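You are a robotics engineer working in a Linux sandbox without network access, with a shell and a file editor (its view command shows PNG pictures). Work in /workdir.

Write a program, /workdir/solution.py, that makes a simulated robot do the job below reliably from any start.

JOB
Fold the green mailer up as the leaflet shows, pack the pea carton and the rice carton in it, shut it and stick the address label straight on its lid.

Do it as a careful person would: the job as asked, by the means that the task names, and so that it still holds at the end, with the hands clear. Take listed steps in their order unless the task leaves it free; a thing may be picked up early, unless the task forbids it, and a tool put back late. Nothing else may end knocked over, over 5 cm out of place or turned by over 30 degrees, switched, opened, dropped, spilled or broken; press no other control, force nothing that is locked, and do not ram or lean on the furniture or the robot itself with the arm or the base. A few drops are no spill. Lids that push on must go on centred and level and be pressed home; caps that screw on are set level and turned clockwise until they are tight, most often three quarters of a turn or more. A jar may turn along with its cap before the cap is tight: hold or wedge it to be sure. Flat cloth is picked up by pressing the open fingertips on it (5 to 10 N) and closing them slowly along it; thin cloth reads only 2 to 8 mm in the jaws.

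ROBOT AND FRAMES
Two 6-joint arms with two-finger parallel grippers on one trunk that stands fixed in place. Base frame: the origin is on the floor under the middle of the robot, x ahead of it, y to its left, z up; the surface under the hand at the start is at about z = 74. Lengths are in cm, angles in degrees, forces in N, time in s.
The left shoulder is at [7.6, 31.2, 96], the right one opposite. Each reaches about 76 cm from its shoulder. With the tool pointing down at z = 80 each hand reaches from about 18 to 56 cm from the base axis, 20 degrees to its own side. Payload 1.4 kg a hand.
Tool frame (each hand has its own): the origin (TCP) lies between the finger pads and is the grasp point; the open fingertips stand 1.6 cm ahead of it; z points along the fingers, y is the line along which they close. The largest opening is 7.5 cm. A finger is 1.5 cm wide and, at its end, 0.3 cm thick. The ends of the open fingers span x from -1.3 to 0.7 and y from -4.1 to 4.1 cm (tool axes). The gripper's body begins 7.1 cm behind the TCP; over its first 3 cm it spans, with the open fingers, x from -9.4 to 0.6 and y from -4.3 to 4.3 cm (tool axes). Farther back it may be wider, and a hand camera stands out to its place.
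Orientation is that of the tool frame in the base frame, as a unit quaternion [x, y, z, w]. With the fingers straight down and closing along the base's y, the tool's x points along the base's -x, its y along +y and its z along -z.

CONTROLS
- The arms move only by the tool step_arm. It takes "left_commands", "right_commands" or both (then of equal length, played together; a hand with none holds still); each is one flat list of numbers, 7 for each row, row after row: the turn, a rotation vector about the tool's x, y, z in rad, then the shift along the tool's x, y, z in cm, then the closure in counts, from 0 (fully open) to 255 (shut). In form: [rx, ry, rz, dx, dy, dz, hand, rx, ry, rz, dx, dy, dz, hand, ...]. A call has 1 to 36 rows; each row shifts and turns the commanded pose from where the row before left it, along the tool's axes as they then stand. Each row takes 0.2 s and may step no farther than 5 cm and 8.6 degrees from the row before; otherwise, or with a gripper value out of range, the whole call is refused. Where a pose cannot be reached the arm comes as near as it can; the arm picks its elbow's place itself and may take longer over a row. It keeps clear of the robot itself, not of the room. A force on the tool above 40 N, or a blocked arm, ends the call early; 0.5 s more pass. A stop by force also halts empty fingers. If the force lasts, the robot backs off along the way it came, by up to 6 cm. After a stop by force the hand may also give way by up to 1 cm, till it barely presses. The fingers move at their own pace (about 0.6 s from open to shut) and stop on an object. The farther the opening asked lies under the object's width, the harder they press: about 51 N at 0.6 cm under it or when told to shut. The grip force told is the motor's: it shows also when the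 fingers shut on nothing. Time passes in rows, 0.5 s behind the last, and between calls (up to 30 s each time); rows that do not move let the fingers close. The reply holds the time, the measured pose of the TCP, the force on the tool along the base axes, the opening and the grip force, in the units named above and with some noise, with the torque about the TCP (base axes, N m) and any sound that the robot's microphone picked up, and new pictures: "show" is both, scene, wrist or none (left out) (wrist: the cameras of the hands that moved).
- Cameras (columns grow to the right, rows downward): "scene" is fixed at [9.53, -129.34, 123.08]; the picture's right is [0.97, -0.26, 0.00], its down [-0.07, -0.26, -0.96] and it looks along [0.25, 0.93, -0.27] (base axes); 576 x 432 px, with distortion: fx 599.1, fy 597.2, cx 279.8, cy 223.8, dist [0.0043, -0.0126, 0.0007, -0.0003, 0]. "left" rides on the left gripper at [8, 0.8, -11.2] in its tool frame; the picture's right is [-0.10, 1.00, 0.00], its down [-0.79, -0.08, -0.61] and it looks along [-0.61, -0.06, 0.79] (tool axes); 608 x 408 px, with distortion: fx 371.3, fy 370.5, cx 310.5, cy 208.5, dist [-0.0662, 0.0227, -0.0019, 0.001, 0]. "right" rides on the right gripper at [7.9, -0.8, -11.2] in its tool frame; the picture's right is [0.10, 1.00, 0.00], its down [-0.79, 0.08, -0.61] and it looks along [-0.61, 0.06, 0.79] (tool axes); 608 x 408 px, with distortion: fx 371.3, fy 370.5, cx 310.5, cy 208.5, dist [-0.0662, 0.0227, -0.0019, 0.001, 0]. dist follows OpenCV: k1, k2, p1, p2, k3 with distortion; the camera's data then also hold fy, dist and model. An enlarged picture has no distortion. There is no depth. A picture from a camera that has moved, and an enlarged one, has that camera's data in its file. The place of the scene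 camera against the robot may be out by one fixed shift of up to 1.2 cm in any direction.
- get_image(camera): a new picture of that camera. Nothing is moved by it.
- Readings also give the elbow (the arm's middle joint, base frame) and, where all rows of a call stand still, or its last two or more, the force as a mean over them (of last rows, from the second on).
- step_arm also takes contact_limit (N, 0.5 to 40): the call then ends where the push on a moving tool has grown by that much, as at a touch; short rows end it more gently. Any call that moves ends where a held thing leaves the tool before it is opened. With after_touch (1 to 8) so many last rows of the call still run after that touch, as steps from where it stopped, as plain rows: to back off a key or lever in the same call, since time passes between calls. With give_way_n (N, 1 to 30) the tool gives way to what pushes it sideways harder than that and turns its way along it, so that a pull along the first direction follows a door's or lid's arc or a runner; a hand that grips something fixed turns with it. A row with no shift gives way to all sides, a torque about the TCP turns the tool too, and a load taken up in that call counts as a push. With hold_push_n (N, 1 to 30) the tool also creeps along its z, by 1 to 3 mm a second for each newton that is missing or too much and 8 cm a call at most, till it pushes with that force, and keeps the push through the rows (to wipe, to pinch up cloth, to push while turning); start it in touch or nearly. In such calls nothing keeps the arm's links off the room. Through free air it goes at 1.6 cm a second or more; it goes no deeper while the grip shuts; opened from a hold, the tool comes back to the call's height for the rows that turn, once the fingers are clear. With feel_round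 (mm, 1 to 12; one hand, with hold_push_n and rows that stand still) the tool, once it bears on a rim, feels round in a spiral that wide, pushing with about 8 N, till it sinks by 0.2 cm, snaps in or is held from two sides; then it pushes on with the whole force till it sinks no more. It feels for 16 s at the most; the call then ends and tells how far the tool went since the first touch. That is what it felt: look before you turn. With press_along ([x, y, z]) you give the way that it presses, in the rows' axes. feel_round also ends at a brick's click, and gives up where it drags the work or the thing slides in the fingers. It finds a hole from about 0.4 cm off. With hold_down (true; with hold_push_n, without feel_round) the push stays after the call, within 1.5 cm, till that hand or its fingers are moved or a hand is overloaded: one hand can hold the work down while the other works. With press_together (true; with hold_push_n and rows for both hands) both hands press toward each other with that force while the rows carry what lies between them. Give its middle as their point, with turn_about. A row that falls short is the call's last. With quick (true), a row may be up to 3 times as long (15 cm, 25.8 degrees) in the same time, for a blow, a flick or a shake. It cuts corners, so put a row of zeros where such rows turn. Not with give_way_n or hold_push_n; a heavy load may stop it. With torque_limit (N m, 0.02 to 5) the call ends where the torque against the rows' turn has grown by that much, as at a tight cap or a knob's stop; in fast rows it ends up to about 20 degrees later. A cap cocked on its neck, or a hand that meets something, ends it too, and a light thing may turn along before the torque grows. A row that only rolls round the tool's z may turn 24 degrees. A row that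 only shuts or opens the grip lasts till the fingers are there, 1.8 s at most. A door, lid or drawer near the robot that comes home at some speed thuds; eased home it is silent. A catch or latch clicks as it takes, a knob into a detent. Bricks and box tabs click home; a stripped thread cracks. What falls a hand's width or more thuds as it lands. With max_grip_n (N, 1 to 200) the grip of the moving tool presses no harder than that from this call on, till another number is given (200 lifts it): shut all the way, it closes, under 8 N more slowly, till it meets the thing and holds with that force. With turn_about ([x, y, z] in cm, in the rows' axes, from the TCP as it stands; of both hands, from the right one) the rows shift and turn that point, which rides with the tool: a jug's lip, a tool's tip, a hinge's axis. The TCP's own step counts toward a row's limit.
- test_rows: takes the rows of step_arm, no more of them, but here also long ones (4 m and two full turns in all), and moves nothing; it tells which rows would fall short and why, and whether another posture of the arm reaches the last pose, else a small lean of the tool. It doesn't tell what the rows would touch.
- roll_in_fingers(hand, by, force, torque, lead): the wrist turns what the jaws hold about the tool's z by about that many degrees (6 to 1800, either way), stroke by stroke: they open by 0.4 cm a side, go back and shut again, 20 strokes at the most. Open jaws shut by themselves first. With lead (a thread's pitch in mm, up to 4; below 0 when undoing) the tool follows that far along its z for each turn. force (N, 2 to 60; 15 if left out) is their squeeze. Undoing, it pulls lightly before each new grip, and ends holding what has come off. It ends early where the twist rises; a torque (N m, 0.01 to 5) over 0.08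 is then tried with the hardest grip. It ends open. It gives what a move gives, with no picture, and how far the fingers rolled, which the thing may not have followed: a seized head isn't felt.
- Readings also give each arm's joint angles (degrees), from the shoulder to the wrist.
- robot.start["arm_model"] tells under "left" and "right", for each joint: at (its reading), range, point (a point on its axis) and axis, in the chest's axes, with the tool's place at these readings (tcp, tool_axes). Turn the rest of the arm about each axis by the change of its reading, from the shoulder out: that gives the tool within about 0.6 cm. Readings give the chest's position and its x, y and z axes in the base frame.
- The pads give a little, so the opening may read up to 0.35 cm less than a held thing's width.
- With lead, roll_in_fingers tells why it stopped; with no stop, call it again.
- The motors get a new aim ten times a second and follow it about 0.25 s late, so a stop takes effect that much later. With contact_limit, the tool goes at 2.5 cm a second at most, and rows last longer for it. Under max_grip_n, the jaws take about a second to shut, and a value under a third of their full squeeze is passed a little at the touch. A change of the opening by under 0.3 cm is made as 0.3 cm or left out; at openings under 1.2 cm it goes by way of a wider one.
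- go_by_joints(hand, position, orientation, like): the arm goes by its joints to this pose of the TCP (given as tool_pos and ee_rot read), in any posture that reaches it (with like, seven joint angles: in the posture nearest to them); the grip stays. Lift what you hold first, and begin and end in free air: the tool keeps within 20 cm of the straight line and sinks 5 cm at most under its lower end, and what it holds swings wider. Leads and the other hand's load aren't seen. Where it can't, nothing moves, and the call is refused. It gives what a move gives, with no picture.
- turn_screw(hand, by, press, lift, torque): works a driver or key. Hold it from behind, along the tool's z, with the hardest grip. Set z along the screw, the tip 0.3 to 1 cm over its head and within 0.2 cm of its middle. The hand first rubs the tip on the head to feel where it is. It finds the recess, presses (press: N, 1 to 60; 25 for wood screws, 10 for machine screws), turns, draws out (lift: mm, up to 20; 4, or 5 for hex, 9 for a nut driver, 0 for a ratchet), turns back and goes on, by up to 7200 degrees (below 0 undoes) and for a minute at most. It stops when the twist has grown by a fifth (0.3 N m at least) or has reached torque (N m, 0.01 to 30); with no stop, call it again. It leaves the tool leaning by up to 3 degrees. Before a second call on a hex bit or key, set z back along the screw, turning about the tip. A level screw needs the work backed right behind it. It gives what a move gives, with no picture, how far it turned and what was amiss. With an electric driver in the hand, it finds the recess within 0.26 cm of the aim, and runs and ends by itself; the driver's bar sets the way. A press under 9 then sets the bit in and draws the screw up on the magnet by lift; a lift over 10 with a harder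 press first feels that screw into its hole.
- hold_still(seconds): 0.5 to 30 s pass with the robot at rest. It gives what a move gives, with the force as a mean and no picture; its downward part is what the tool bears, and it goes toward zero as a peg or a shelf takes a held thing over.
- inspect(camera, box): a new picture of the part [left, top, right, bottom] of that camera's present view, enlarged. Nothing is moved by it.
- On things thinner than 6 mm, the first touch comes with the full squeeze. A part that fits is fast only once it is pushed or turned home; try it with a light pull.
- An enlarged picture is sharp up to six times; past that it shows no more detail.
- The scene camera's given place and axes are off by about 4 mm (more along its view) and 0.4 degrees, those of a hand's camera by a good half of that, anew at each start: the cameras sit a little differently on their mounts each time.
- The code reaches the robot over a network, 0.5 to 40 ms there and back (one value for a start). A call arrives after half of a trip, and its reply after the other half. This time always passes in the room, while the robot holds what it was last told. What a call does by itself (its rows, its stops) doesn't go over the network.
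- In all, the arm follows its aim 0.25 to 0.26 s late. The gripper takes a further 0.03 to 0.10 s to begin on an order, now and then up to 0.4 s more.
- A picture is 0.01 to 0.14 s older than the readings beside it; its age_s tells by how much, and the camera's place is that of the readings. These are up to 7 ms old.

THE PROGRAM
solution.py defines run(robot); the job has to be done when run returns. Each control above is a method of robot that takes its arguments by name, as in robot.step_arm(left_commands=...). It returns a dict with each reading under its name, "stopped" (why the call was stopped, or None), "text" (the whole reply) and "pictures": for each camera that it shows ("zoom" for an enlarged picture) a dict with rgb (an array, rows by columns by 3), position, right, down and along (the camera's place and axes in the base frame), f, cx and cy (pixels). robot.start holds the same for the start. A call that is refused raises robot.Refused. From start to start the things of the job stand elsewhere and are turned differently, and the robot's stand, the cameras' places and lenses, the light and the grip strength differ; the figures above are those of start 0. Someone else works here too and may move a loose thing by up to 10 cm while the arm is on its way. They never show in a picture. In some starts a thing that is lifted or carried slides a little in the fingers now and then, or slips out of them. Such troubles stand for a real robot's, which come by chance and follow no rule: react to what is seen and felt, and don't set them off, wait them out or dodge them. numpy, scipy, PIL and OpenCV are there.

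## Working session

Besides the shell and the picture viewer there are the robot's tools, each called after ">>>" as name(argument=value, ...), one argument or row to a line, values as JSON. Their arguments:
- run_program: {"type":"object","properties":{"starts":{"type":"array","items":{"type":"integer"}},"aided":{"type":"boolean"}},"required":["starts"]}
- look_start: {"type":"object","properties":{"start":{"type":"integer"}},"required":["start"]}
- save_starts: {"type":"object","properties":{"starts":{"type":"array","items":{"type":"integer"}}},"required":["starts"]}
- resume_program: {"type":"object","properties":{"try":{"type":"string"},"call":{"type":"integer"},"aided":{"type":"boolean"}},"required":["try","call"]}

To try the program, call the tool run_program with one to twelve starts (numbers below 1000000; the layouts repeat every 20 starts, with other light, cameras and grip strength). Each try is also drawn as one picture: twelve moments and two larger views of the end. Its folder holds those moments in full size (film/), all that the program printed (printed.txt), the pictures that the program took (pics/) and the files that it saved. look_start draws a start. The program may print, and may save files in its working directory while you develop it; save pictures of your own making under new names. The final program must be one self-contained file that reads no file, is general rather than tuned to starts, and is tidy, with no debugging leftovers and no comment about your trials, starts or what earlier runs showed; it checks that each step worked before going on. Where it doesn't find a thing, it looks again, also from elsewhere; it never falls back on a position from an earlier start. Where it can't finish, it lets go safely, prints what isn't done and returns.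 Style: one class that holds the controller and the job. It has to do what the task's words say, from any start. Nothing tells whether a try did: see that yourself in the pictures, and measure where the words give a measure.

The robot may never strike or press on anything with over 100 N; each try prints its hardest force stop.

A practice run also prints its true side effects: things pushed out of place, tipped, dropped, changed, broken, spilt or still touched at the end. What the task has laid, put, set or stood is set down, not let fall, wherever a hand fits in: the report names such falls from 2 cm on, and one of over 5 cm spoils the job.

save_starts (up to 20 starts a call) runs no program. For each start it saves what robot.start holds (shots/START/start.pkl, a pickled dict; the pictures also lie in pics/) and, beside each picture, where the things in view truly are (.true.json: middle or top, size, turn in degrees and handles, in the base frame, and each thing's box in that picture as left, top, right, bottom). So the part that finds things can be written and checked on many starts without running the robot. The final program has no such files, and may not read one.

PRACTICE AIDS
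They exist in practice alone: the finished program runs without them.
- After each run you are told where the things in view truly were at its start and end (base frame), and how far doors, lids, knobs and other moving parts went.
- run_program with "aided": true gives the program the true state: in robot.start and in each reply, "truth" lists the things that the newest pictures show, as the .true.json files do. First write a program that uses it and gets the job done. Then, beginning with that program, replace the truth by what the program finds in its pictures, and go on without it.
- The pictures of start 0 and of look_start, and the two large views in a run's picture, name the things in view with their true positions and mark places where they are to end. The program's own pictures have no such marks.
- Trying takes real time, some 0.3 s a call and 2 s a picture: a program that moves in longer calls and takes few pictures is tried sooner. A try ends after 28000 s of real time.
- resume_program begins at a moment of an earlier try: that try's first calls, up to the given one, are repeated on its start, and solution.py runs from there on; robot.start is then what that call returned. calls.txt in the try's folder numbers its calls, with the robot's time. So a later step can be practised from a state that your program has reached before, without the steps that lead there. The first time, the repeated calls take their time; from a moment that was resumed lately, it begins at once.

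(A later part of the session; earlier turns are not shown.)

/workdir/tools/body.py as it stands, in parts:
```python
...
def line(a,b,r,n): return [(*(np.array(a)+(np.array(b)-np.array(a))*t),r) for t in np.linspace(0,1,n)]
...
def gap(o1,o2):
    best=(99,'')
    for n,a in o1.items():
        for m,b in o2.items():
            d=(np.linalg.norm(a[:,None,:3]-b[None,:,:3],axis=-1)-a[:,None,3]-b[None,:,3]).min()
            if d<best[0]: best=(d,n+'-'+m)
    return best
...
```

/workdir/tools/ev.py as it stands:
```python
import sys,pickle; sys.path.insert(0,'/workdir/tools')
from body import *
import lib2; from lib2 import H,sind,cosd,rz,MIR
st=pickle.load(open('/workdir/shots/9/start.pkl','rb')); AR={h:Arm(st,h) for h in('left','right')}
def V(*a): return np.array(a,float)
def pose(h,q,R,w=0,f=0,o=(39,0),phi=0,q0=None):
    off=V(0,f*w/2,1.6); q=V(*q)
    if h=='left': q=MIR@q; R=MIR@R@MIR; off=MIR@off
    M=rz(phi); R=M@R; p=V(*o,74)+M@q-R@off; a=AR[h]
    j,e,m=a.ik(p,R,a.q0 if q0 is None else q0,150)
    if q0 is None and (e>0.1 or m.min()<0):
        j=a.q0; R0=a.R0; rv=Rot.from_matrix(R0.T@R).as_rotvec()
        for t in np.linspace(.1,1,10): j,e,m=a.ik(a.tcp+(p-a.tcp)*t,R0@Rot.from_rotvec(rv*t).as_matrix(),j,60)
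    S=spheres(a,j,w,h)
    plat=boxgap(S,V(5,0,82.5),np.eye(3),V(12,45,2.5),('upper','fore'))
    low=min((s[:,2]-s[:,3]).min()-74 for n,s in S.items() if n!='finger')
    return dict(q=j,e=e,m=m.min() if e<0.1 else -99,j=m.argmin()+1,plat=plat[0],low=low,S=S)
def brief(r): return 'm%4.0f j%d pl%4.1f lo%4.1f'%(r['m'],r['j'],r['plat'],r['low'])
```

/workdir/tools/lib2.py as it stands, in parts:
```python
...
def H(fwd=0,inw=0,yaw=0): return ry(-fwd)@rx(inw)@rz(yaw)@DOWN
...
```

>>> run_program(
  starts=[19,3,46],
  aided=true,
)

```text
start 19: the program ran to its end; ended at 148 s after 81 calls; force stops 0; side effects: parcel back is still touched; picture: runs/032_start19/film.png
truly, at the start (base frame, cm): green mailer middle [38.3, 8.2, 74.1], turned -87.0 degrees; pea carton middle [39.3, 53.1, 76.3], turned -167.0 degrees; green mailer inside top [38.7, 8.2, 74.3], turned -87.0 degrees; rice carton middle [41.1, 42.3, 76.3], turned -174.0 degrees; address label middle [36.8, -31.3, 82.4], turned -93.0 degrees; green mailer right front ear middle [30.4, -5.0, 74.1], turned to -0.0 degrees (shut 90.0, open 0.0); green mailer front wall middle [29.5, 7.7, 74.1], turned to 0.0 degrees (shut 90.0, open 0.0); green mailer right outer wall middle [39.1, -4.8, 74.1], turned to 0.0 degrees (shut 90.0, open 0.0); green mailer right wall top middle [39.2, -7.8, 74.1], turned to 0.0 degrees (shut 90.0, open 0.0); green mailer right inner wall middle [39.4, -10.7, 74.1], turned to 0.0 degrees (shut 90.0, open 0.0); green mailer left front ear middle [28.9, 20.3, 74.1], turned to -0.0 degrees (shut 90.0, open 0.0); green mailer left wall top middle [37.4, 24.1, 74.1], turned to 0.0 degrees (shut 90.0, open 0.0); green mailer left inner wall middle [37.2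, 27.1, 74.1], turned to 0.0 degrees (shut 90.0, open 0.0); green mailer left outer wall middle [37.5, 21.2, 74.1], turned to 0.0 degrees (shut 90.0, open 0.0); green mailer right back ear middle [47.7, -4.0, 74.1], turned to 0.0 degrees (shut 90.0, open 0.0); green mailer left back ear middle [46.2, 21.4, 74.1], turned to 0.0 degrees (shut 90.0, open 0.0)
truly, at the end (base frame, cm): green mailer middle [40.8, 7.2, 74.2], turned -77.0 degrees; pea carton middle [39.3, 53.1, 76.3], turned -167.0 degrees; green mailer inside top [41.2, 7.3, 74.3], turned -77.0 degrees; rice carton middle [41.1, 42.3, 76.3], turned -174.0 degrees; address label middle [36.8, -31.3, 82.4], turned -93.0 degrees; green mailer back wall middle [49.4, 9.2, 74.1], turned to 0.1 degrees (shut 90.0, open 0.0); green mailer front wall middle [32.2, 5.3, 74.2], turned to -0.3 degrees (shut 90.0, open 0.0); green mailer left back ear middle [46.4, 21.5, 74.2], turned to 0.2 degrees (shut 90.0, open 0.0); green mailer lid middle [57.8, 11.1, 74.1], turned to 0.0 degrees (shut 90.0, open 0.0); green mailer right front ear middle [35.2, -7.1, 74.2], turned to 0.0 degrees (shut 90.0, open 0.0); green mailer left lid wing middle [55.5, 22.0, 74.2], turned to 0.2 degrees (shut 90.0, open 0.0); green mailer left outer wall middle [37.9, 19.9, 74.2], turned to 0.2 degrees (shut 90.0, open 0.0); green mailer right outer wall middle [43.7, -5.4, 74.2], turned to 0.2 degrees (shut 90.0, open 0.0); green mailer left wall top middle [37.2, 22.8, 74.2], turned to -0.0 degrees (shut 90.0, open 0.0); green mailer right back ear middle [52.1, -3.2, 74.2], turned to 0.4 degrees (shut 90.0, open 0.0); green mailer left front ear middle [29.5, 17.7, 74.2], turned to 0.0 degrees (shut 90.0, open 0.0)
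truly, parts that move: green mailer right front ear turns from 90 (shut) to 0 (open) degrees: -0 at the start, -0 to -0 on the way, 0 at the end; green mailer front wall turns from 90 (shut) to 0 (open) degrees: 0 at the start, -0.4 to 1.3 on the way, -0.3 at the end; green mailer right outer wall turns from 90 (shut) to 0 (open) degrees: 0 at the start, 0 to 0.6 on the way, 0.2 at the end; green mailer right wall top turns from 90 (shut) to 0 (open) degrees: 0 at the start, 0 to 0 on the way, -0 at the end; green mailer right inner wall turns from 90 (shut) to 0 (open) degrees: 0 at the start, 0 to 0 on the way, 0 at the end; green mailer left front ear turns from 90 (shut) to 0 (open) degrees: -0 at the start, -0 to -0 on the way, 0 at the end; green mailer left wall top turns from 90 (shut) to 0 (open) degrees: 0 at the start, 0 to 0 on the way, -0 at the end; green mailer left inner wall turns from 90 (shut) to 0 (open) degrees: 0 at the start, 0 to 0 on the way, 0 at the end
i0 N5: | t0 -10.8,0.2 F-7,2 d0.1OK | t4 -10.7,0.2 F-7,3 d0.1OK | t8 -10.7,0.2 F-4,3 d0.1OK | t13 -10.7,0.2 F-4,3 d1.6  
i0 N8: | t0 -10.6,0.2 F-6,2 d0.1OK | t4 -10.6,0.2 F-7,2 d0.1OK | t8 -10.5,0.2 F-10,2 d0.1OK | t13 -10.5,0.2 F-8,2 d3.7  
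i0 N12: | t0 -10.4,0.2 F-15,2 d0.2OK | t4 -10.1,0.2 F-9,2 d0.1OK | t8 -9.8,0.2 F-14,2 d0.1OK | t13 -3.7,2.4 F-4,1 d-0.2OK
i6 N5: | t0 -10.8,0.2 F-5,2 d2.4   | t4 -10.7,0.1 F-5,1 d2.3   | t8 -10.7,0.1 F-4,3 d2.3   | t13 -10.7,0.2 F-5,2 d2.3  
i6 N8: | t0 -10.4,0.2 F-9,-0 d4.3   | t4 -10.1,0.1 F-11,2 d4.1   | t8 -5.7,1.5 F-3,1 d-0.2OK | t13 -6.0,1.7 F2,1 d-0.0OK
i6 N12: | t0 -3.0,1.7 F-0,1 d0.2OK | t4 -2.4,2.6 F-0,-1 d-0.2OK | t8 -2.5,3.1 F-1,0 d-0.3OK | t13 -3.1,3.4 F-2,2 d0.1OK

start 3: the program ran to its end; ended at 143 s after 81 calls; force stops 1, the hardest at 40 N; side effects: none; picture: runs/032_start3/film.png
truly, at the start (base frame, cm): green mailer middle [42.6, -6.7, 74.1], turned -88.0 degrees; pea carton middle [46.2, 39.7, 76.3], turned -172.0 degrees; green mailer inside top [43.0, -6.6, 74.3], turned -88.0 degrees; rice carton middle [47.1, 28.8, 76.3], turned -179.0 degrees; address label middle [44.4, -45.5, 82.4], turned -83.0 degrees; green mailer right front ear middle [34.4, -19.7, 74.1], turned to -0.0 degrees (shut 90.0, open 0.0); green mailer right outer wall middle [43.1, -19.7, 74.1], turned to 0.0 degrees (shut 90.0, open 0.0); green mailer right wall top middle [43.2, -22.6, 74.1], turned to 0.0 degrees (shut 90.0, open 0.0); green mailer right inner wall middle [43.3, -25.6, 74.1], turned to 0.0 degrees (shut 90.0, open 0.0); green mailer front wall middle [33.8, -7.0, 74.1], turned to 0.0 degrees (shut 90.0, open 0.0); green mailer left front ear middle [33.4, 5.7, 74.1], turned to -0.0 degrees (shut 90.0, open 0.0); green mailer right back ear middle [51.7, -19.0, 74.1], turned to 0.0 degrees (shut 90.0, open 0.0); green mailer left inner wall middle [41.8, 12.2, 74.1], turned to 0.0 degrees (shut 90.0, open 0.0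); green mailer left wall top middle [41.9, 9.3, 74.1], turned to 0.0 degrees (shut 90.0, open 0.0); green mailer left outer wall middle [42.1, 6.3, 74.1], turned to 0.0 degrees (shut 90.0, open 0.0); green mailer back wall middle [51.4, -6.3, 74.1], turned to -0.0 degrees (shut 90.0, open 0.0)
truly, at the end (base frame, cm): green mailer middle [61.8, -10.4, 74.2], turned -106.0 degrees; pea carton middle [46.2, 39.7, 76.3], turned -172.0 degrees; green mailer inside top [62.1, -10.6, 74.3], turned -106.0 degrees; rice carton middle [47.1, 28.8, 76.3], turned -179.0 degrees; address label middle [44.4, -45.5, 82.4], turned -83.0 degrees; green mailer front wall middle [53.3, -8.0, 74.2], turned to -0.0 degrees (shut 90.0, open 0.0); green mailer left front ear middle [56.9, 4.2, 74.2], turned to 0.0 degrees (shut 90.0, open 0.0); green mailer right front ear middle [49.9, -20.3, 74.2], turned to 0.1 degrees (shut 90.0, open 0.0); green mailer right outer wall middle [58.2, -22.9, 74.2], turned to 0.0 degrees (shut 90.0, open 0.0); green mailer right wall top middle [57.4, -25.8, 74.2], turned to 0.0 degrees (shut 90.0, open 0.0); green mailer back wall middle [70.2, -12.9, 74.2], turned to 0.1 degrees (shut 90.0, open 0.0); green mailer left outer wall middle [65.3, 2.1, 74.2], turned to 0.0 degrees (shut 90.0, open 0.0); green mailer right inner wall middle [56.6, -28.6, 74.2], turned to 0.0 degrees (shut 90.0, open 0.0); green mailer right back ear middle [66.6, -25.0, 74.2], turned to 0.2 degrees (shut 90.0, open 0.0); green mailer left wall top middle [66.1, 4.9, 74.2], turned to -0.0 degrees (shut 90.0, open 0.0); green mailer left inner wall middle [66.9, 7.8, 74.2], turned to 0.0 degrees (shut 90.0, open 0.0)
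truly, parts that move: green mailer right front ear turns from 90 (shut) to 0 (open) degrees: -0 at the start, -0 to 0.1 on the way, 0.1 at the end; green mailer right outer wall turns from 90 (shut) to 0 (open) degrees: 0 at the start, 0 to 0.9 on the way, 0 at the end; green mailer right wall top turns from 90 (shut) to 0 (open) degrees: 0 at the start, 0 to 0 on the way, 0 at the end; green mailer right inner wall turns from 90 (shut) to 0 (open) degrees: 0 at the start, 0 to 0 on the way, 0 at the end; green mailer front wall turns from 90 (shut) to 0 (open) degrees: 0 at the start, -0.1 to 1.3 on the way, -0 at the end; green mailer left front ear turns from 90 (shut) to 0 (open) degrees: -0 at the start, -0 to -0 on the way, 0 at the end; green mailer right back ear turns from 90 (shut) to 0 (open) degrees: 0 at the start, 0 to 0.3 on the way, 0.2 at the end; green mailer left inner wall turns from 90 (shut) to 0 (open) degrees: 0 at the start, 0 to 0 on the way, 0 at the end
easured one
   !! ["left hand out of reach, approached as far as the arm can: row 2 (row 2: the arm can't take that pose from this posture; short by 0.4 cm and 1.0 degrees)"]
STOP None
   !! ["left hand out of reach, approached as far as the arm can: row 2 (row 2: the arm can't take that pose from this posture; short by 1.0 cm and 1.0 degrees)"]
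STOP None
   !! ["left hand out of reach, approached as far as the arm can: row 1 (row 1: the arm can't take that pose from this posture; short by 0.8 cm and 0.0 degrees)"]
STOP None
   !! ['left hand out of reach, approached as far as the arm can: row 8 (row 8: the arm is stretched; short by 1.1 cm and 2.0 degrees)']
STOP None
   !! ['left hand out of reach, approached as far as the arm can: row 5 (row 5: the arm would meet the other arm; short by 0.6 cm and 1.0 degrees)']
STOP None
   !! ['left hand out of reach, approached as far as the arm can: row 3 (row 3: the arm is stretched; short by 1.4 cm and 4.0 degrees)']
STOP None
   !! ['left hand out of reach, approached as far as the arm can: row 8 (row 8: the arm would meet the other arm; short by 1.1 cm and 2.0 degrees)']
STOP None
   !! ['left hand out of reach, approached as far as the arm can: row 1 (row 1: the arm would meet the other arm; short by 1.2 cm and 2.0 degrees)']
STOP None
   !! ['left hand out of reach, approached as far as the arm can: row 3 (row 3: the arm would meet the other arm; short by 0.4 cm and 2.0 degrees)']
STOP None
   !! ['left hand out of reach, approached as far as the arm can: row 8 (row 8: the arm would meet the other arm; short by 1.0 cm and 2.0 degrees)']
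STOP None
   !! ['left hand out of reach, approached as far as the arm can: row 1 (row 1: the arm would meet the other arm; short by 1.1 cm and 2.0 degrees)']
STOP None
i0 N5: | t0 -11.6,0.2 F-6,2 d0.1OK | t4 -11.6,0.2 F-8,3 d0.1OK | t8 -11.6,0.2 F-6,2 d0.2OK | t13 -11.5,0.2 F-8,2 d0.1OK
i0 N8: | t0 -11.6,0.3 F-0,-0 d5.1   | t4 -7.6,0.2 F-5,1 d0.2OK | t8 -5.6,1.0 F0,1 d-0.1OK | t13 -5.6,1.4 F-2,2 d-0.3OK
i0 N12: | t0 -2.5,1.8 F2,-0 d-0.3OK | t4 -2.2,2.5 F-5,0 d-0.3OK | t8 -2.3,3.0 F-7,2 d-0.4OK | t13 -2.7,3.4 F-1,-1 d-0.2OK
i6 N5: | t0 -9.9,0.2 F-8,3 d0.6OK | t4 -9.6,0.3 F-1,1 d1.8   | t8 -9.2,0.3 F-5,2 d1.8   | t13 -6.9,1.5 F-0,0 d-0.4OK
i6 N8: | t0 -10.6,0.2 F-13,1 d1.6   | t4 -8.1,0.3 F-13,4 d-0.6OK | t8 -4.2,2.9 F5,0 d-0.5OK | t13 -4.5,3.2 F5,1 d-0.2OK
i6 N12: | t0 -12.6,1.8 F-11,1 d0.4OK | t4 -5.3,0.6 F-4,-2 d0.1OK | t8 -8.6,1.5 F-9,-4 d0.0OK | t13 -8.8,2.1 F-1,-2 d-0.0OK

start 46: the program ran to its end; ended at 150 s after 81 calls; force stops 0; side effects: parcel back is still touched; picture: runs/032_start46/film.png
truly, at the start (base frame, cm): green mailer middle [38.0, 4.1, 74.1], turned -94.0 degrees; pea carton middle [44.1, 50.2, 76.3], turned -154.0 degrees; green mailer inside top [38.4, 4.1, 74.3], turned -94.0 degrees; rice carton middle [48.4, 40.1, 76.3], turned -161.0 degrees; address label middle [34.8, -32.7, 82.4], turned -98.0 degrees; label feeder middle [38.5, -33.3, 78.6], turned -98.0 degrees; green mailer left inner wall middle [39.4, 23.0, 74.1], turned to 0.0 degrees (shut 90.0, open 0.0); green mailer left wall top middle [39.2, 20.0, 74.1], turned to 0.0 degrees (shut 90.0, open 0.0); green mailer left front ear middle [30.3, 17.4, 74.1], turned to -0.0 degrees (shut 90.0, open 0.0); green mailer left outer wall middle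 [39.0, 17.1, 74.1], turned to 0.0 degrees (shut 90.0, open 0.0); parcel label board middle [43.3, -34.0, 75.9], turned -98.0 degrees; green mailer left back ear middle [47.6, 16.1, 74.1], turned to 0.0 degrees (shut 90.0, open 0.0); parcel goods board middle [46.3, 45.1, 75.9], turned -157.0 degrees; green mailer front wall middle [29.2, 4.8, 74.1], turned to 0.0 degrees (shut 90.0, open 0.0); green mailer right inner wall middle [36.5, -14.8, 74.1], turned to 0.0 degrees (shut 90.0, open 0.0); green mailer left lid wing middle [56.4, 13.8, 74.1], turned to 0.0 degrees (shut 90.0, open 0.0)
truly, at the end (base frame, cm): green mailer middle [38.9, 3.7, 74.2], turned -91.0 degrees; pea carton middle [44.1, 50.2, 76.3], turned -154.0 degrees; green mailer inside top [39.3, 3.6, 74.3], turned -91.0 degrees; rice carton middle [48.4, 40.1, 76.3], turned -161.0 degrees; address label middle [34.8, -32.7, 82.4], turned -98.0 degrees; green mailer back wall middle [47.7, 3.5, 74.1], turned to 0.0 degrees (shut 90.0, open 0.0); green mailer front wall middle [30.1, 3.8, 74.2], turned to 0.1 degrees (shut 90.0, open 0.0); green mailer left back ear middle [47.7, 16.2, 74.2], turned to 0.7 degrees (shut 90.0, open 0.0); green mailer right front ear middle [30.0, -8.9, 74.2], turned to 0.0 degrees (shut 90.0, open 0.0); green mailer lid middle [56.3, 3.4, 74.2], turned to 0.2 degrees (shut 90.0, open 0.0); green mailer left lid wing middle [56.7, 14.5, 74.2], turned to 0.2 degrees (shut 90.0, open 0.0); green mailer left outer wall middle [39.1, 16.7, 74.2], turned to 0.8 degrees (shut 90.0, open 0.0); green mailer right outer wall middle [38.7, -9.3, 74.2], turned to 0.5 degrees (shut 90.0, open 0.0); green mailer left wall top middle [39.1, 19.6, 74.2], turned to -0.0 degrees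 (shut 90.0, open 0.0); green mailer left front ear middle [30.4, 16.5, 74.2], turned to 0.0 degrees (shut 90.0, open 0.0); green mailer left inner wall middle [39.1, 22.6, 74.3], turned to -0.0 degrees (shut 90.0, open 0.0)
truly, parts that move: green mailer left inner wall turns from 90 (shut) to 0 (open) degrees: 0 at the start, 0 to 0 on the way, -0 at the end; green mailer left wall top turns from 90 (shut) to 0 (open) degrees: 0 at the start, 0 to 0 on the way, -0 at the end; green mailer left front ear turns from 90 (shut) to 0 (open) degrees: -0 at the start, -0 to -0 on the way, 0 at the end; green mailer left outer wall turns from 90 (shut) to 0 (open) degrees: 0 at the start, 0 to 0.9 on the way, 0.8 at the end; green mailer left back ear turns from 90 (shut) to 0 (open) degrees: 0 at the start, 0 to 0.7 on the way, 0.7 at the end; green mailer front wall turns from 90 (shut) to 0 (open) degrees: 0 at the start, -0.3 to 1.4 on the way, 0.1 at the end; green mailer right inner wall turns from 90 (shut) to 0 (open) degrees: 0 at the start, 0 to 0 on the way, 0 at the end; green mailer left lid wing turns from 90 (shut) to 0 (open) degrees: 0 at the start, 0 to 0.2 on the way, 0.2 at the end
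i0 N5: | t0 -10.6,0.3 F-5,3 d0.1OK | t4 -12.3,0.2 F-10,4 d3.7   | t8 -12.3,0.0 F-7,4 d3.6   | t13 -12.2,-0.0 F-8,3 d3.6  
i0 N8: | t0 -10.5,0.3 F-9,3 d0.1OK | t4 -12.3,0.0 F-14,3 d6.0   | t8 -12.2,-0.1 F-12,2 d4.6   | t13 -12.2,-0.0 F-11,3 d5.3  
i0 N12: | t0 -10.1,0.2 F-12,2 d0.2OK | t4 -12.1,0.0 F-14,1 d0.0OK | t8 -12.1,0.0 F-14,3 d8.1   | t13 -12.1,0.1 F-17,3 d0.1OK
i6 N5: | t0 -10.7,0.2 F-8,4 d0.1OK | t4 -10.7,0.1 F-5,3 d0.1OK | t8 -10.6,0.1 F-7,2 d0.1OK | t13 -10.4,0.1 F-4,1 d0.1OK
i6 N8: | t0 -10.6,0.2 F-7,1 d0.1OK | t4 -10.4,0.1 F-8,4 d0.1OK | t8 -10.3,0.1 F-6,2 d0.1OK | t13 -10.3,0.1 F-8,1 d3.5  
i6 N12: | t0 -10.5,0.2 F-12,2 d0.2OK | t4 -10.3,0.1 F-12,2 d0.2OK | t8 -3.6,2.0 F-1,-0 d0.0OK | t13 -3.9,2.4 F-2,0 d0.0OK
```

```bash
cd /workdir; head -3 runs/032_start3/printed.txt | cut -c1-200; cat > tools/tv.py <<'EOF'
import sys,pickle,json,glob,numpy as np,cv2
def ortho(p,x0=15,x1=75,y0=-55,y1=55,k=4,z=74):
    X,Y=np.meshgrid(np.arange(x1,x0,-1/k),np.arange(y1,y0,-1/k),indexing='ij'); d=np.stack([X,Y,X*0+z],-1)-p['position']
    Z=d@p['along']; u=p['f']*(d@p['right'])/Z+p['cx']; v=p['f']*(d@p['down'])/Z+p['cy']; u[Z<0]=-1
    return cv2.remap(p['rgb'],u.astype('f4'),v.astype('f4'),1)
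if __name__=='__main__':
    ims=[]
    for s in sys.argv[1:]:
        im=ortho(pickle.load(open(f'shots/{s}/start.pkl','rb'))['pictures']['scene']).copy()
        for x in range(20,75,10): cv2.line(im,(0,(75-x)*4),(12,(75-x)*4),(255,255,0))
        cv2.putText(im,s,(20,20),0,0.7,(255,255,0),2); ims.append(im)
    cv2.imwrite('/tmp/a.png',np.vstack([np.hstack(ims[i:i+4]) for i in range(0,len(ims),4)])[...,::-1])
EOF
python tools/tv.py $(seq 0 19)
```

```text
STOP stopped in row 11 (right hand): the force on the tool passed its limit at 40 N (the readings are from after the stop); the commanded pose is now the measured one
   !! ['left hand out of reach, approached as far as the arm can: row 9 (row 9: the arm would meet the other arm; short by 1.7 cm and 3.0 degrees)']
STOP None
```

View /tmp/a.png

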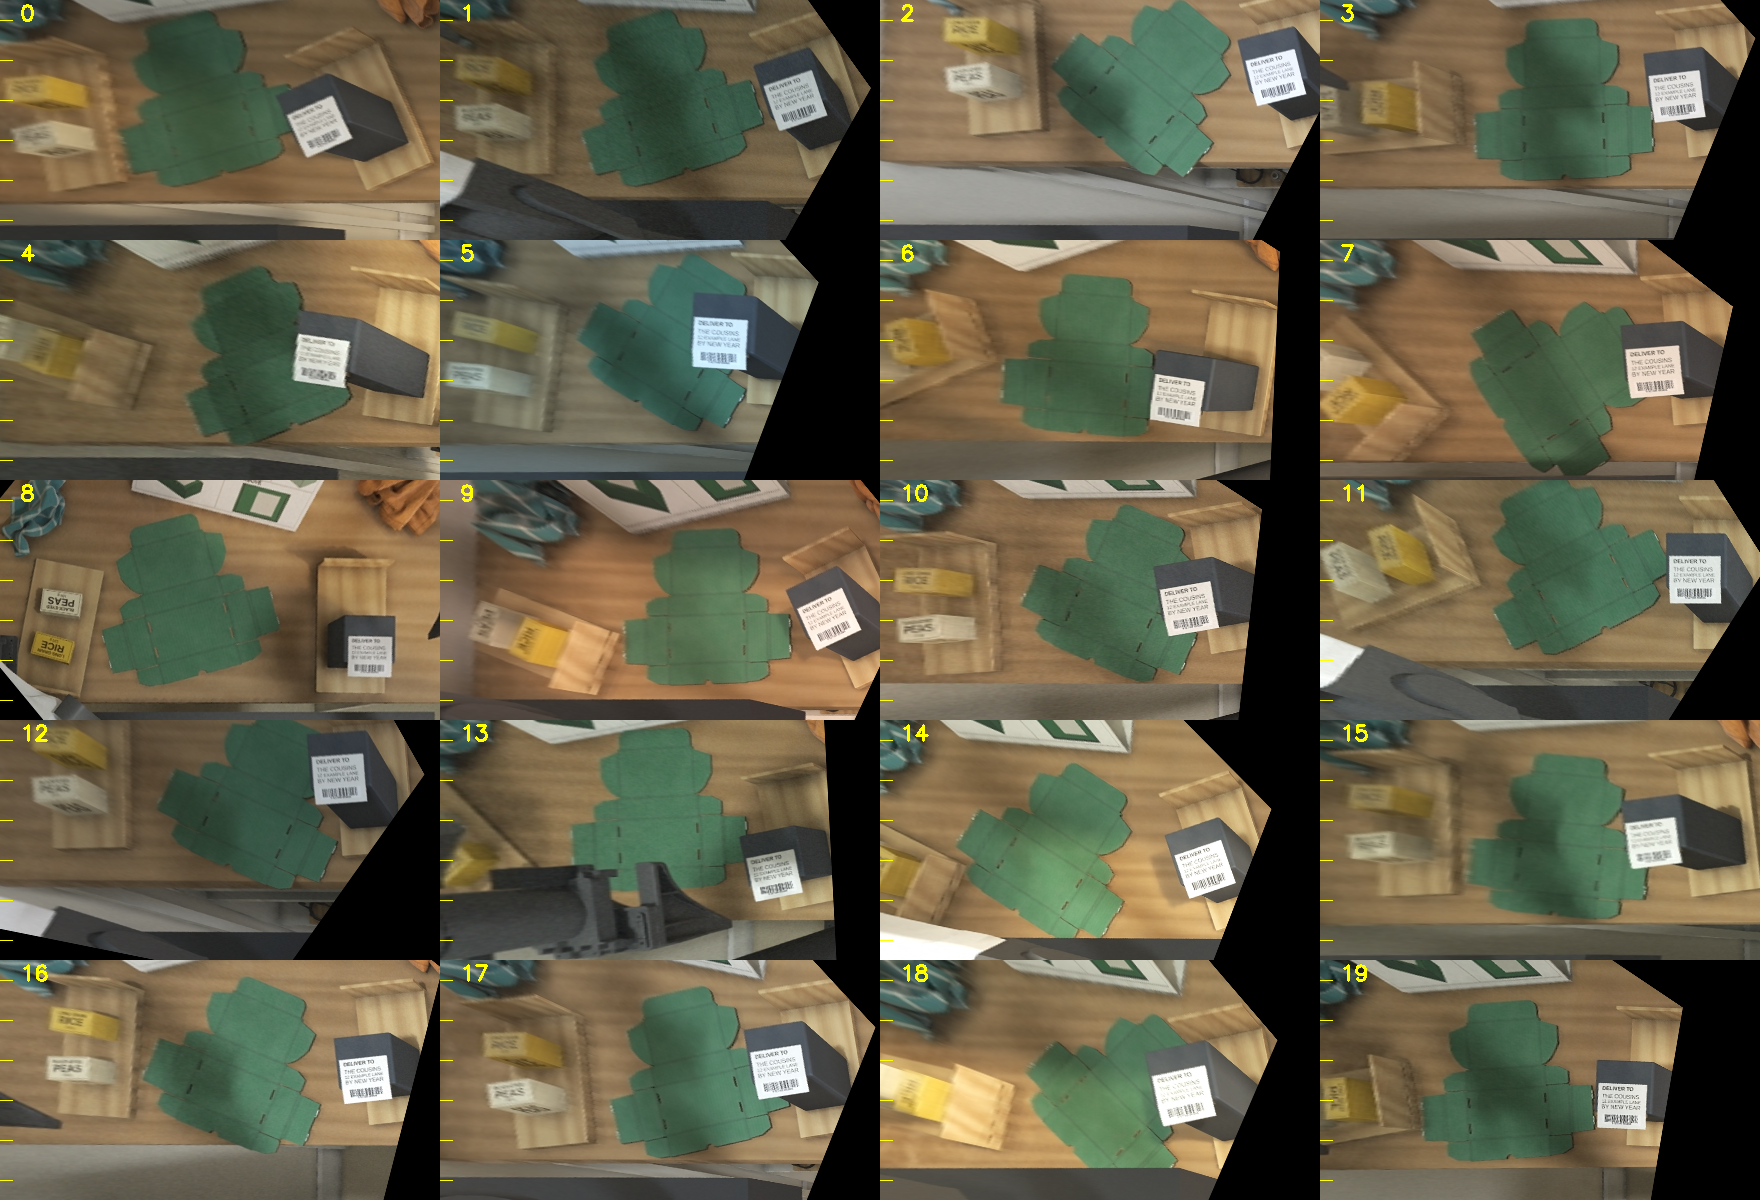

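```bash
cd /workdir
cd tools; python - <<'EOF'
from ev import *
for o in ((42.6,6.7),(39.5,0),(41.5,0),(39.5,9)):
    Rs=[pose('right',(-11.45,-4.5,0),H(2,0,90),7,1,o),pose('right',(-9.2,-4.5,8.5),H(-5,0,90),7,1,o),pose('right',(-3,-6.5,11),H(34,45,90),6,1,o)]
    print(o,[brief(r) for r in Rs])
    for hv in (3,):
      for f,i,y in ((5,30,20),(5,20,20),(0,30,35),(0,40,35),(-5,35,35),(5,30,0),(5,40,10)):
        L=pose('left',(8.6,-hv,0.3),H(f,i,y),0,0,o)
        print('  ',hv,f,i,y,brief(L),[ '%.1f %s'%gap(L['S'],r['S']) for r in Rs])
EOF
```

```text
(42.6, 6.7) ['m  40 j4 pl11.9 lo 7.6', 'm  14 j4 pl15.5 lo15.5', 'm  46 j3 pl16.8 lo14.2']
   3 5 30 20 m  50 j4 pl24.5 lo 5.4 ['7.0 cam-finger', '2.5 fore-m5', '11.7 body-finger']
   3 5 20 20 m  44 j4 pl24.3 lo 6.5 ['5.7 cam-body', '0.5 fore-m5', '10.2 body-finger']
   3 0 30 35 m  41 j4 pl26.4 lo 5.5 ['8.1 fore-m5', '2.2 fore-m5', '11.6 body-finger']
   3 0 40 35 m  46 j4 pl26.4 lo 4.3 ['8.9 body-finger', '4.1 fore-m5', '13.0 body-finger']
   3 -5 35 35 m  33 j4 pl27.1 lo 4.7 ['8.5 fore-m5', '3.4 fore-m5', '12.8 body-finger']
   3 5 30 0 m  50 j4 pl23.6 lo 5.1 ['4.8 cam-body', '3.5 fore-m5', '12.1 body-finger']
   3 5 40 10 m  50 j5 pl24.1 lo 3.9 ['7.1 cam-finger', '4.9 fore-m5', '13.4 body-finger']
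(39.5, 0) ['m  53 j4 pl 8.8 lo 7.6', 'm  28 j4 pl12.4 lo15.5', 'm  31 j3 pl14.2 lo14.2']
   3 5 30 20 m  57 j4 pl21.4 lo 5.4 ['7.0 cam-finger', '3.7 fore-m5', '11.7 body-finger']
   3 5 20 20 m  48 j4 pl21.2 lo 6.5 ['5.7 cam-body', '1.6 fore-m5', '10.2 body-finger']
   3 0 30 35 m  49 j4 pl23.3 lo 5.5 ['8.7 body-finger', '3.4 fore-m5', '11.6 body-finger']
   3 0 40 35 m  51 j5 pl23.3 lo 4.3 ['8.9 body-finger', '5.4 fore-m5', '13.0 body-finger']
   3 -5 35 35 m  44 j4 pl24.0 lo 4.7 ['9.6 body-finger', '4.9 fore-m5', '12.8 body-finger']
   3 5 30 0 m  58 j4 pl20.5 lo 5.1 ['4.8 cam-body', '4.7 fore-m5', '12.1 body-finger']
   3 5 40 10 m  52 j5 pl21.0 lo 3.9 ['7.1 cam-finger', '6.3 fore-m5', '13.4 body-finger']
(41.5, 0) ['m  51 j4 pl10.8 lo 7.6', 'm  26 j4 pl14.4 lo15.5', 'm  35 j3 pl15.9 lo14.2']
   3 5 30 20 m  52 j4 pl23.4 lo 5.4 ['7.0 cam-finger', '3.6 fore-m5', '11.7 body-finger']
   3 5 20 20 m  43 j4 pl23.2 lo 6.5 ['5.7 cam-body', '1.4 fore-m5', '10.2 body-finger']
   3 0 30 35 m  43 j4 pl25.3 lo 5.5 ['8.6 fore-m5', '3.2 fore-m5', '11.6 body-finger']
   3 0 40 35 m  51 j5 pl25.3 lo 4.3 ['8.9 body-finger', '5.3 fore-m5', '13.0 body-finger']
   3 -5 35 35 m  37 j4 pl26.0 lo 4.7 ['9.3 fore-m5', '4.7 fore-m5', '12.8 body-finger']
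   3 5 30 0 m  53 j4 pl22.5 lo 5.1 ['4.8 cam-body', '4.7 fore-m5', '12.1 body-finger']
   3 5 40 10 m  52 j5 pl23.0 lo 3.9 ['7.1 cam-finger', '6.3 fore-m5', '13.4 body-finger']
(39.5, 9) ['m  40 j4 pl 8.8 lo 7.6', 'm  15 j4 pl12.4 lo15.5', 'm  43 j3 pl14.2 lo14.2']
   3 5 30 20 m  56 j4 pl21.4 lo 5.4 ['7.0 cam-finger', '2.5 fore-m5', '11.7 body-finger']
   3 5 20 20 m  52 j4 pl21.2 lo 6.5 ['5.7 cam-body', '0.9 fore-m5', '10.2 body-finger']
   3 0 30 35 m  48 j4 pl23.3 lo 5.5 ['8.7 body-finger', '2.4 fore-m5', '11.6 body-finger']
   3 0 40 35 m  49 j5 pl23.3 lo 4.3 ['8.9 body-finger', '4.0 fore-m5', '13.0 body-finger']
   3 -5 35 35 m  41 j4 pl24.0 lo 4.7 ['9.6 body-finger', '3.6 fore-m5', '12.8 body-finger']
   3 5 30 0 m  56 j4 pl20.5 lo 5.1 ['4.8 cam-body', '3.5 fore-m5', '12.1 body-finger']
   3 5 40 10 m  49 j5 pl21.0 lo 3.9 ['7.1 cam-finger', '4.7 fore-m5', '13.4 body-finger']
```

```bash
cd /workdir; python - <<'EOF'
import json,glob
S={}
for f in glob.glob('shots/*/pics/*.true.json'):
    d=json.load(open(f)); d=d if isinstance(d,list) else d.get('things',d)
    for t in d:
        if 'mailer' not in t['name']: S.setdefault(t['name'],{})[int(f.split('/')[1])]=t
for n,v in S.items(): print(n,sorted(v),list(v.values())[0]['size'],list(v.values())[0]['foot_top_z'])
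import numpy as np
for n in ('parcel label board','label feeder'):
  for s,t in S.get(n,{}).items():
    l=S['address label'][s]; a=np.radians(l['yaw']); d=np.array(t['centre'][:2])-l['centre'][:2]
    print(n,s,t['yaw'],l['yaw'],np.round([d@[np.cos(a),np.sin(a)],d@[-np.sin(a),np.cos(a)]],1))
EOF
python - <<'EOF'
import pickle,numpy as np,glob
# joint friction statistics
rows=[]
for f in glob.glob('/workdir/runs/03[0-2]_*/log.pkl'):
    for h,hist,q,F in pickle.load(open(f,'rb')):
        if len(hist)>=2 and not np.any(hist[-1][1]): rows.append((f[14:25],h,np.degrees(hist[-1][0]-hist[-2][0]),np.degrees(q-hist[-1][0])))
print(len(rows))
D=np.array([r[2] for r in rows]); E=np.array([r[3] for r in rows]); ok=np.abs(E).max(1)<4
for j in range(6):
    for sg in (1,-1):
        m=ok&(D[:,j]*sg>1.5); print(j+1,sg,m.sum(),E[m,j].mean().round(2) if m.any() else '',E[m,j].std().round(2) if m.any() else '',end=' | ')
    print()
EOF
```

```text
pea carton [0, 1, 2, 3, 4, 5, 6, 7, 8, 9, 10, 11, 12, 13, 14, 15, 16, 17, 18, 19] [9.5, 5.4, 2.8] [74.9, 77.7]
rice carton [0, 1, 2, 3, 4, 5, 6, 7, 8, 9, 10, 11, 12, 13, 14, 15, 16, 17, 18, 19] [9.5, 5.4, 2.8] [74.9, 77.7]
address label [0, 1, 2, 3, 4, 5, 6, 7, 8, 9, 10, 11, 12, 13, 14, 15, 16, 17, 18, 19] [10.0, 9.2, 0.0] [82.3, 82.5]
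label feeder [5, 8, 13] [12.0, 11.8, 7.5] [74.9, 82.4]
parcel label board [8, 13] [17.0, 32.0, 3.9] [74.0, 77.9]
parcel goods board [0, 5, 6, 7, 8, 9, 10, 14, 17, 18] [17.0, 32.0, 3.9] [74.0, 77.9]
parcel label board 8 -91.0 -91.0 [0.  8.6]
parcel label board 13 -79.0 -79.0 [-0.1  8.6]
label feeder 8 -91.0 -91.0 [0.  3.7]
label feeder 5 -94.0 -94.0 [0.  3.7]
label feeder 13 -79.0 -79.0 [-0.   3.7]
92
1 1 71 -0.18 0.15 | 1 -1 4 0.14 0.06 | 
2 1 14 -0.19 0.17 | 2 -1 73 1.19 0.24 | 
3 1 80 -0.25 0.39 | 3 -1 2 0.42 0.38 | 
4 1 4 -0.29 0.45 | 4 -1 25 -0.53 1.11 | 
5 1 9 -0.43 0.16 | 5 -1 11 0.34 0.17 | 
6 1 71 -0.23 0.18 | 6 -1 4 0.23 0.13 | 
```

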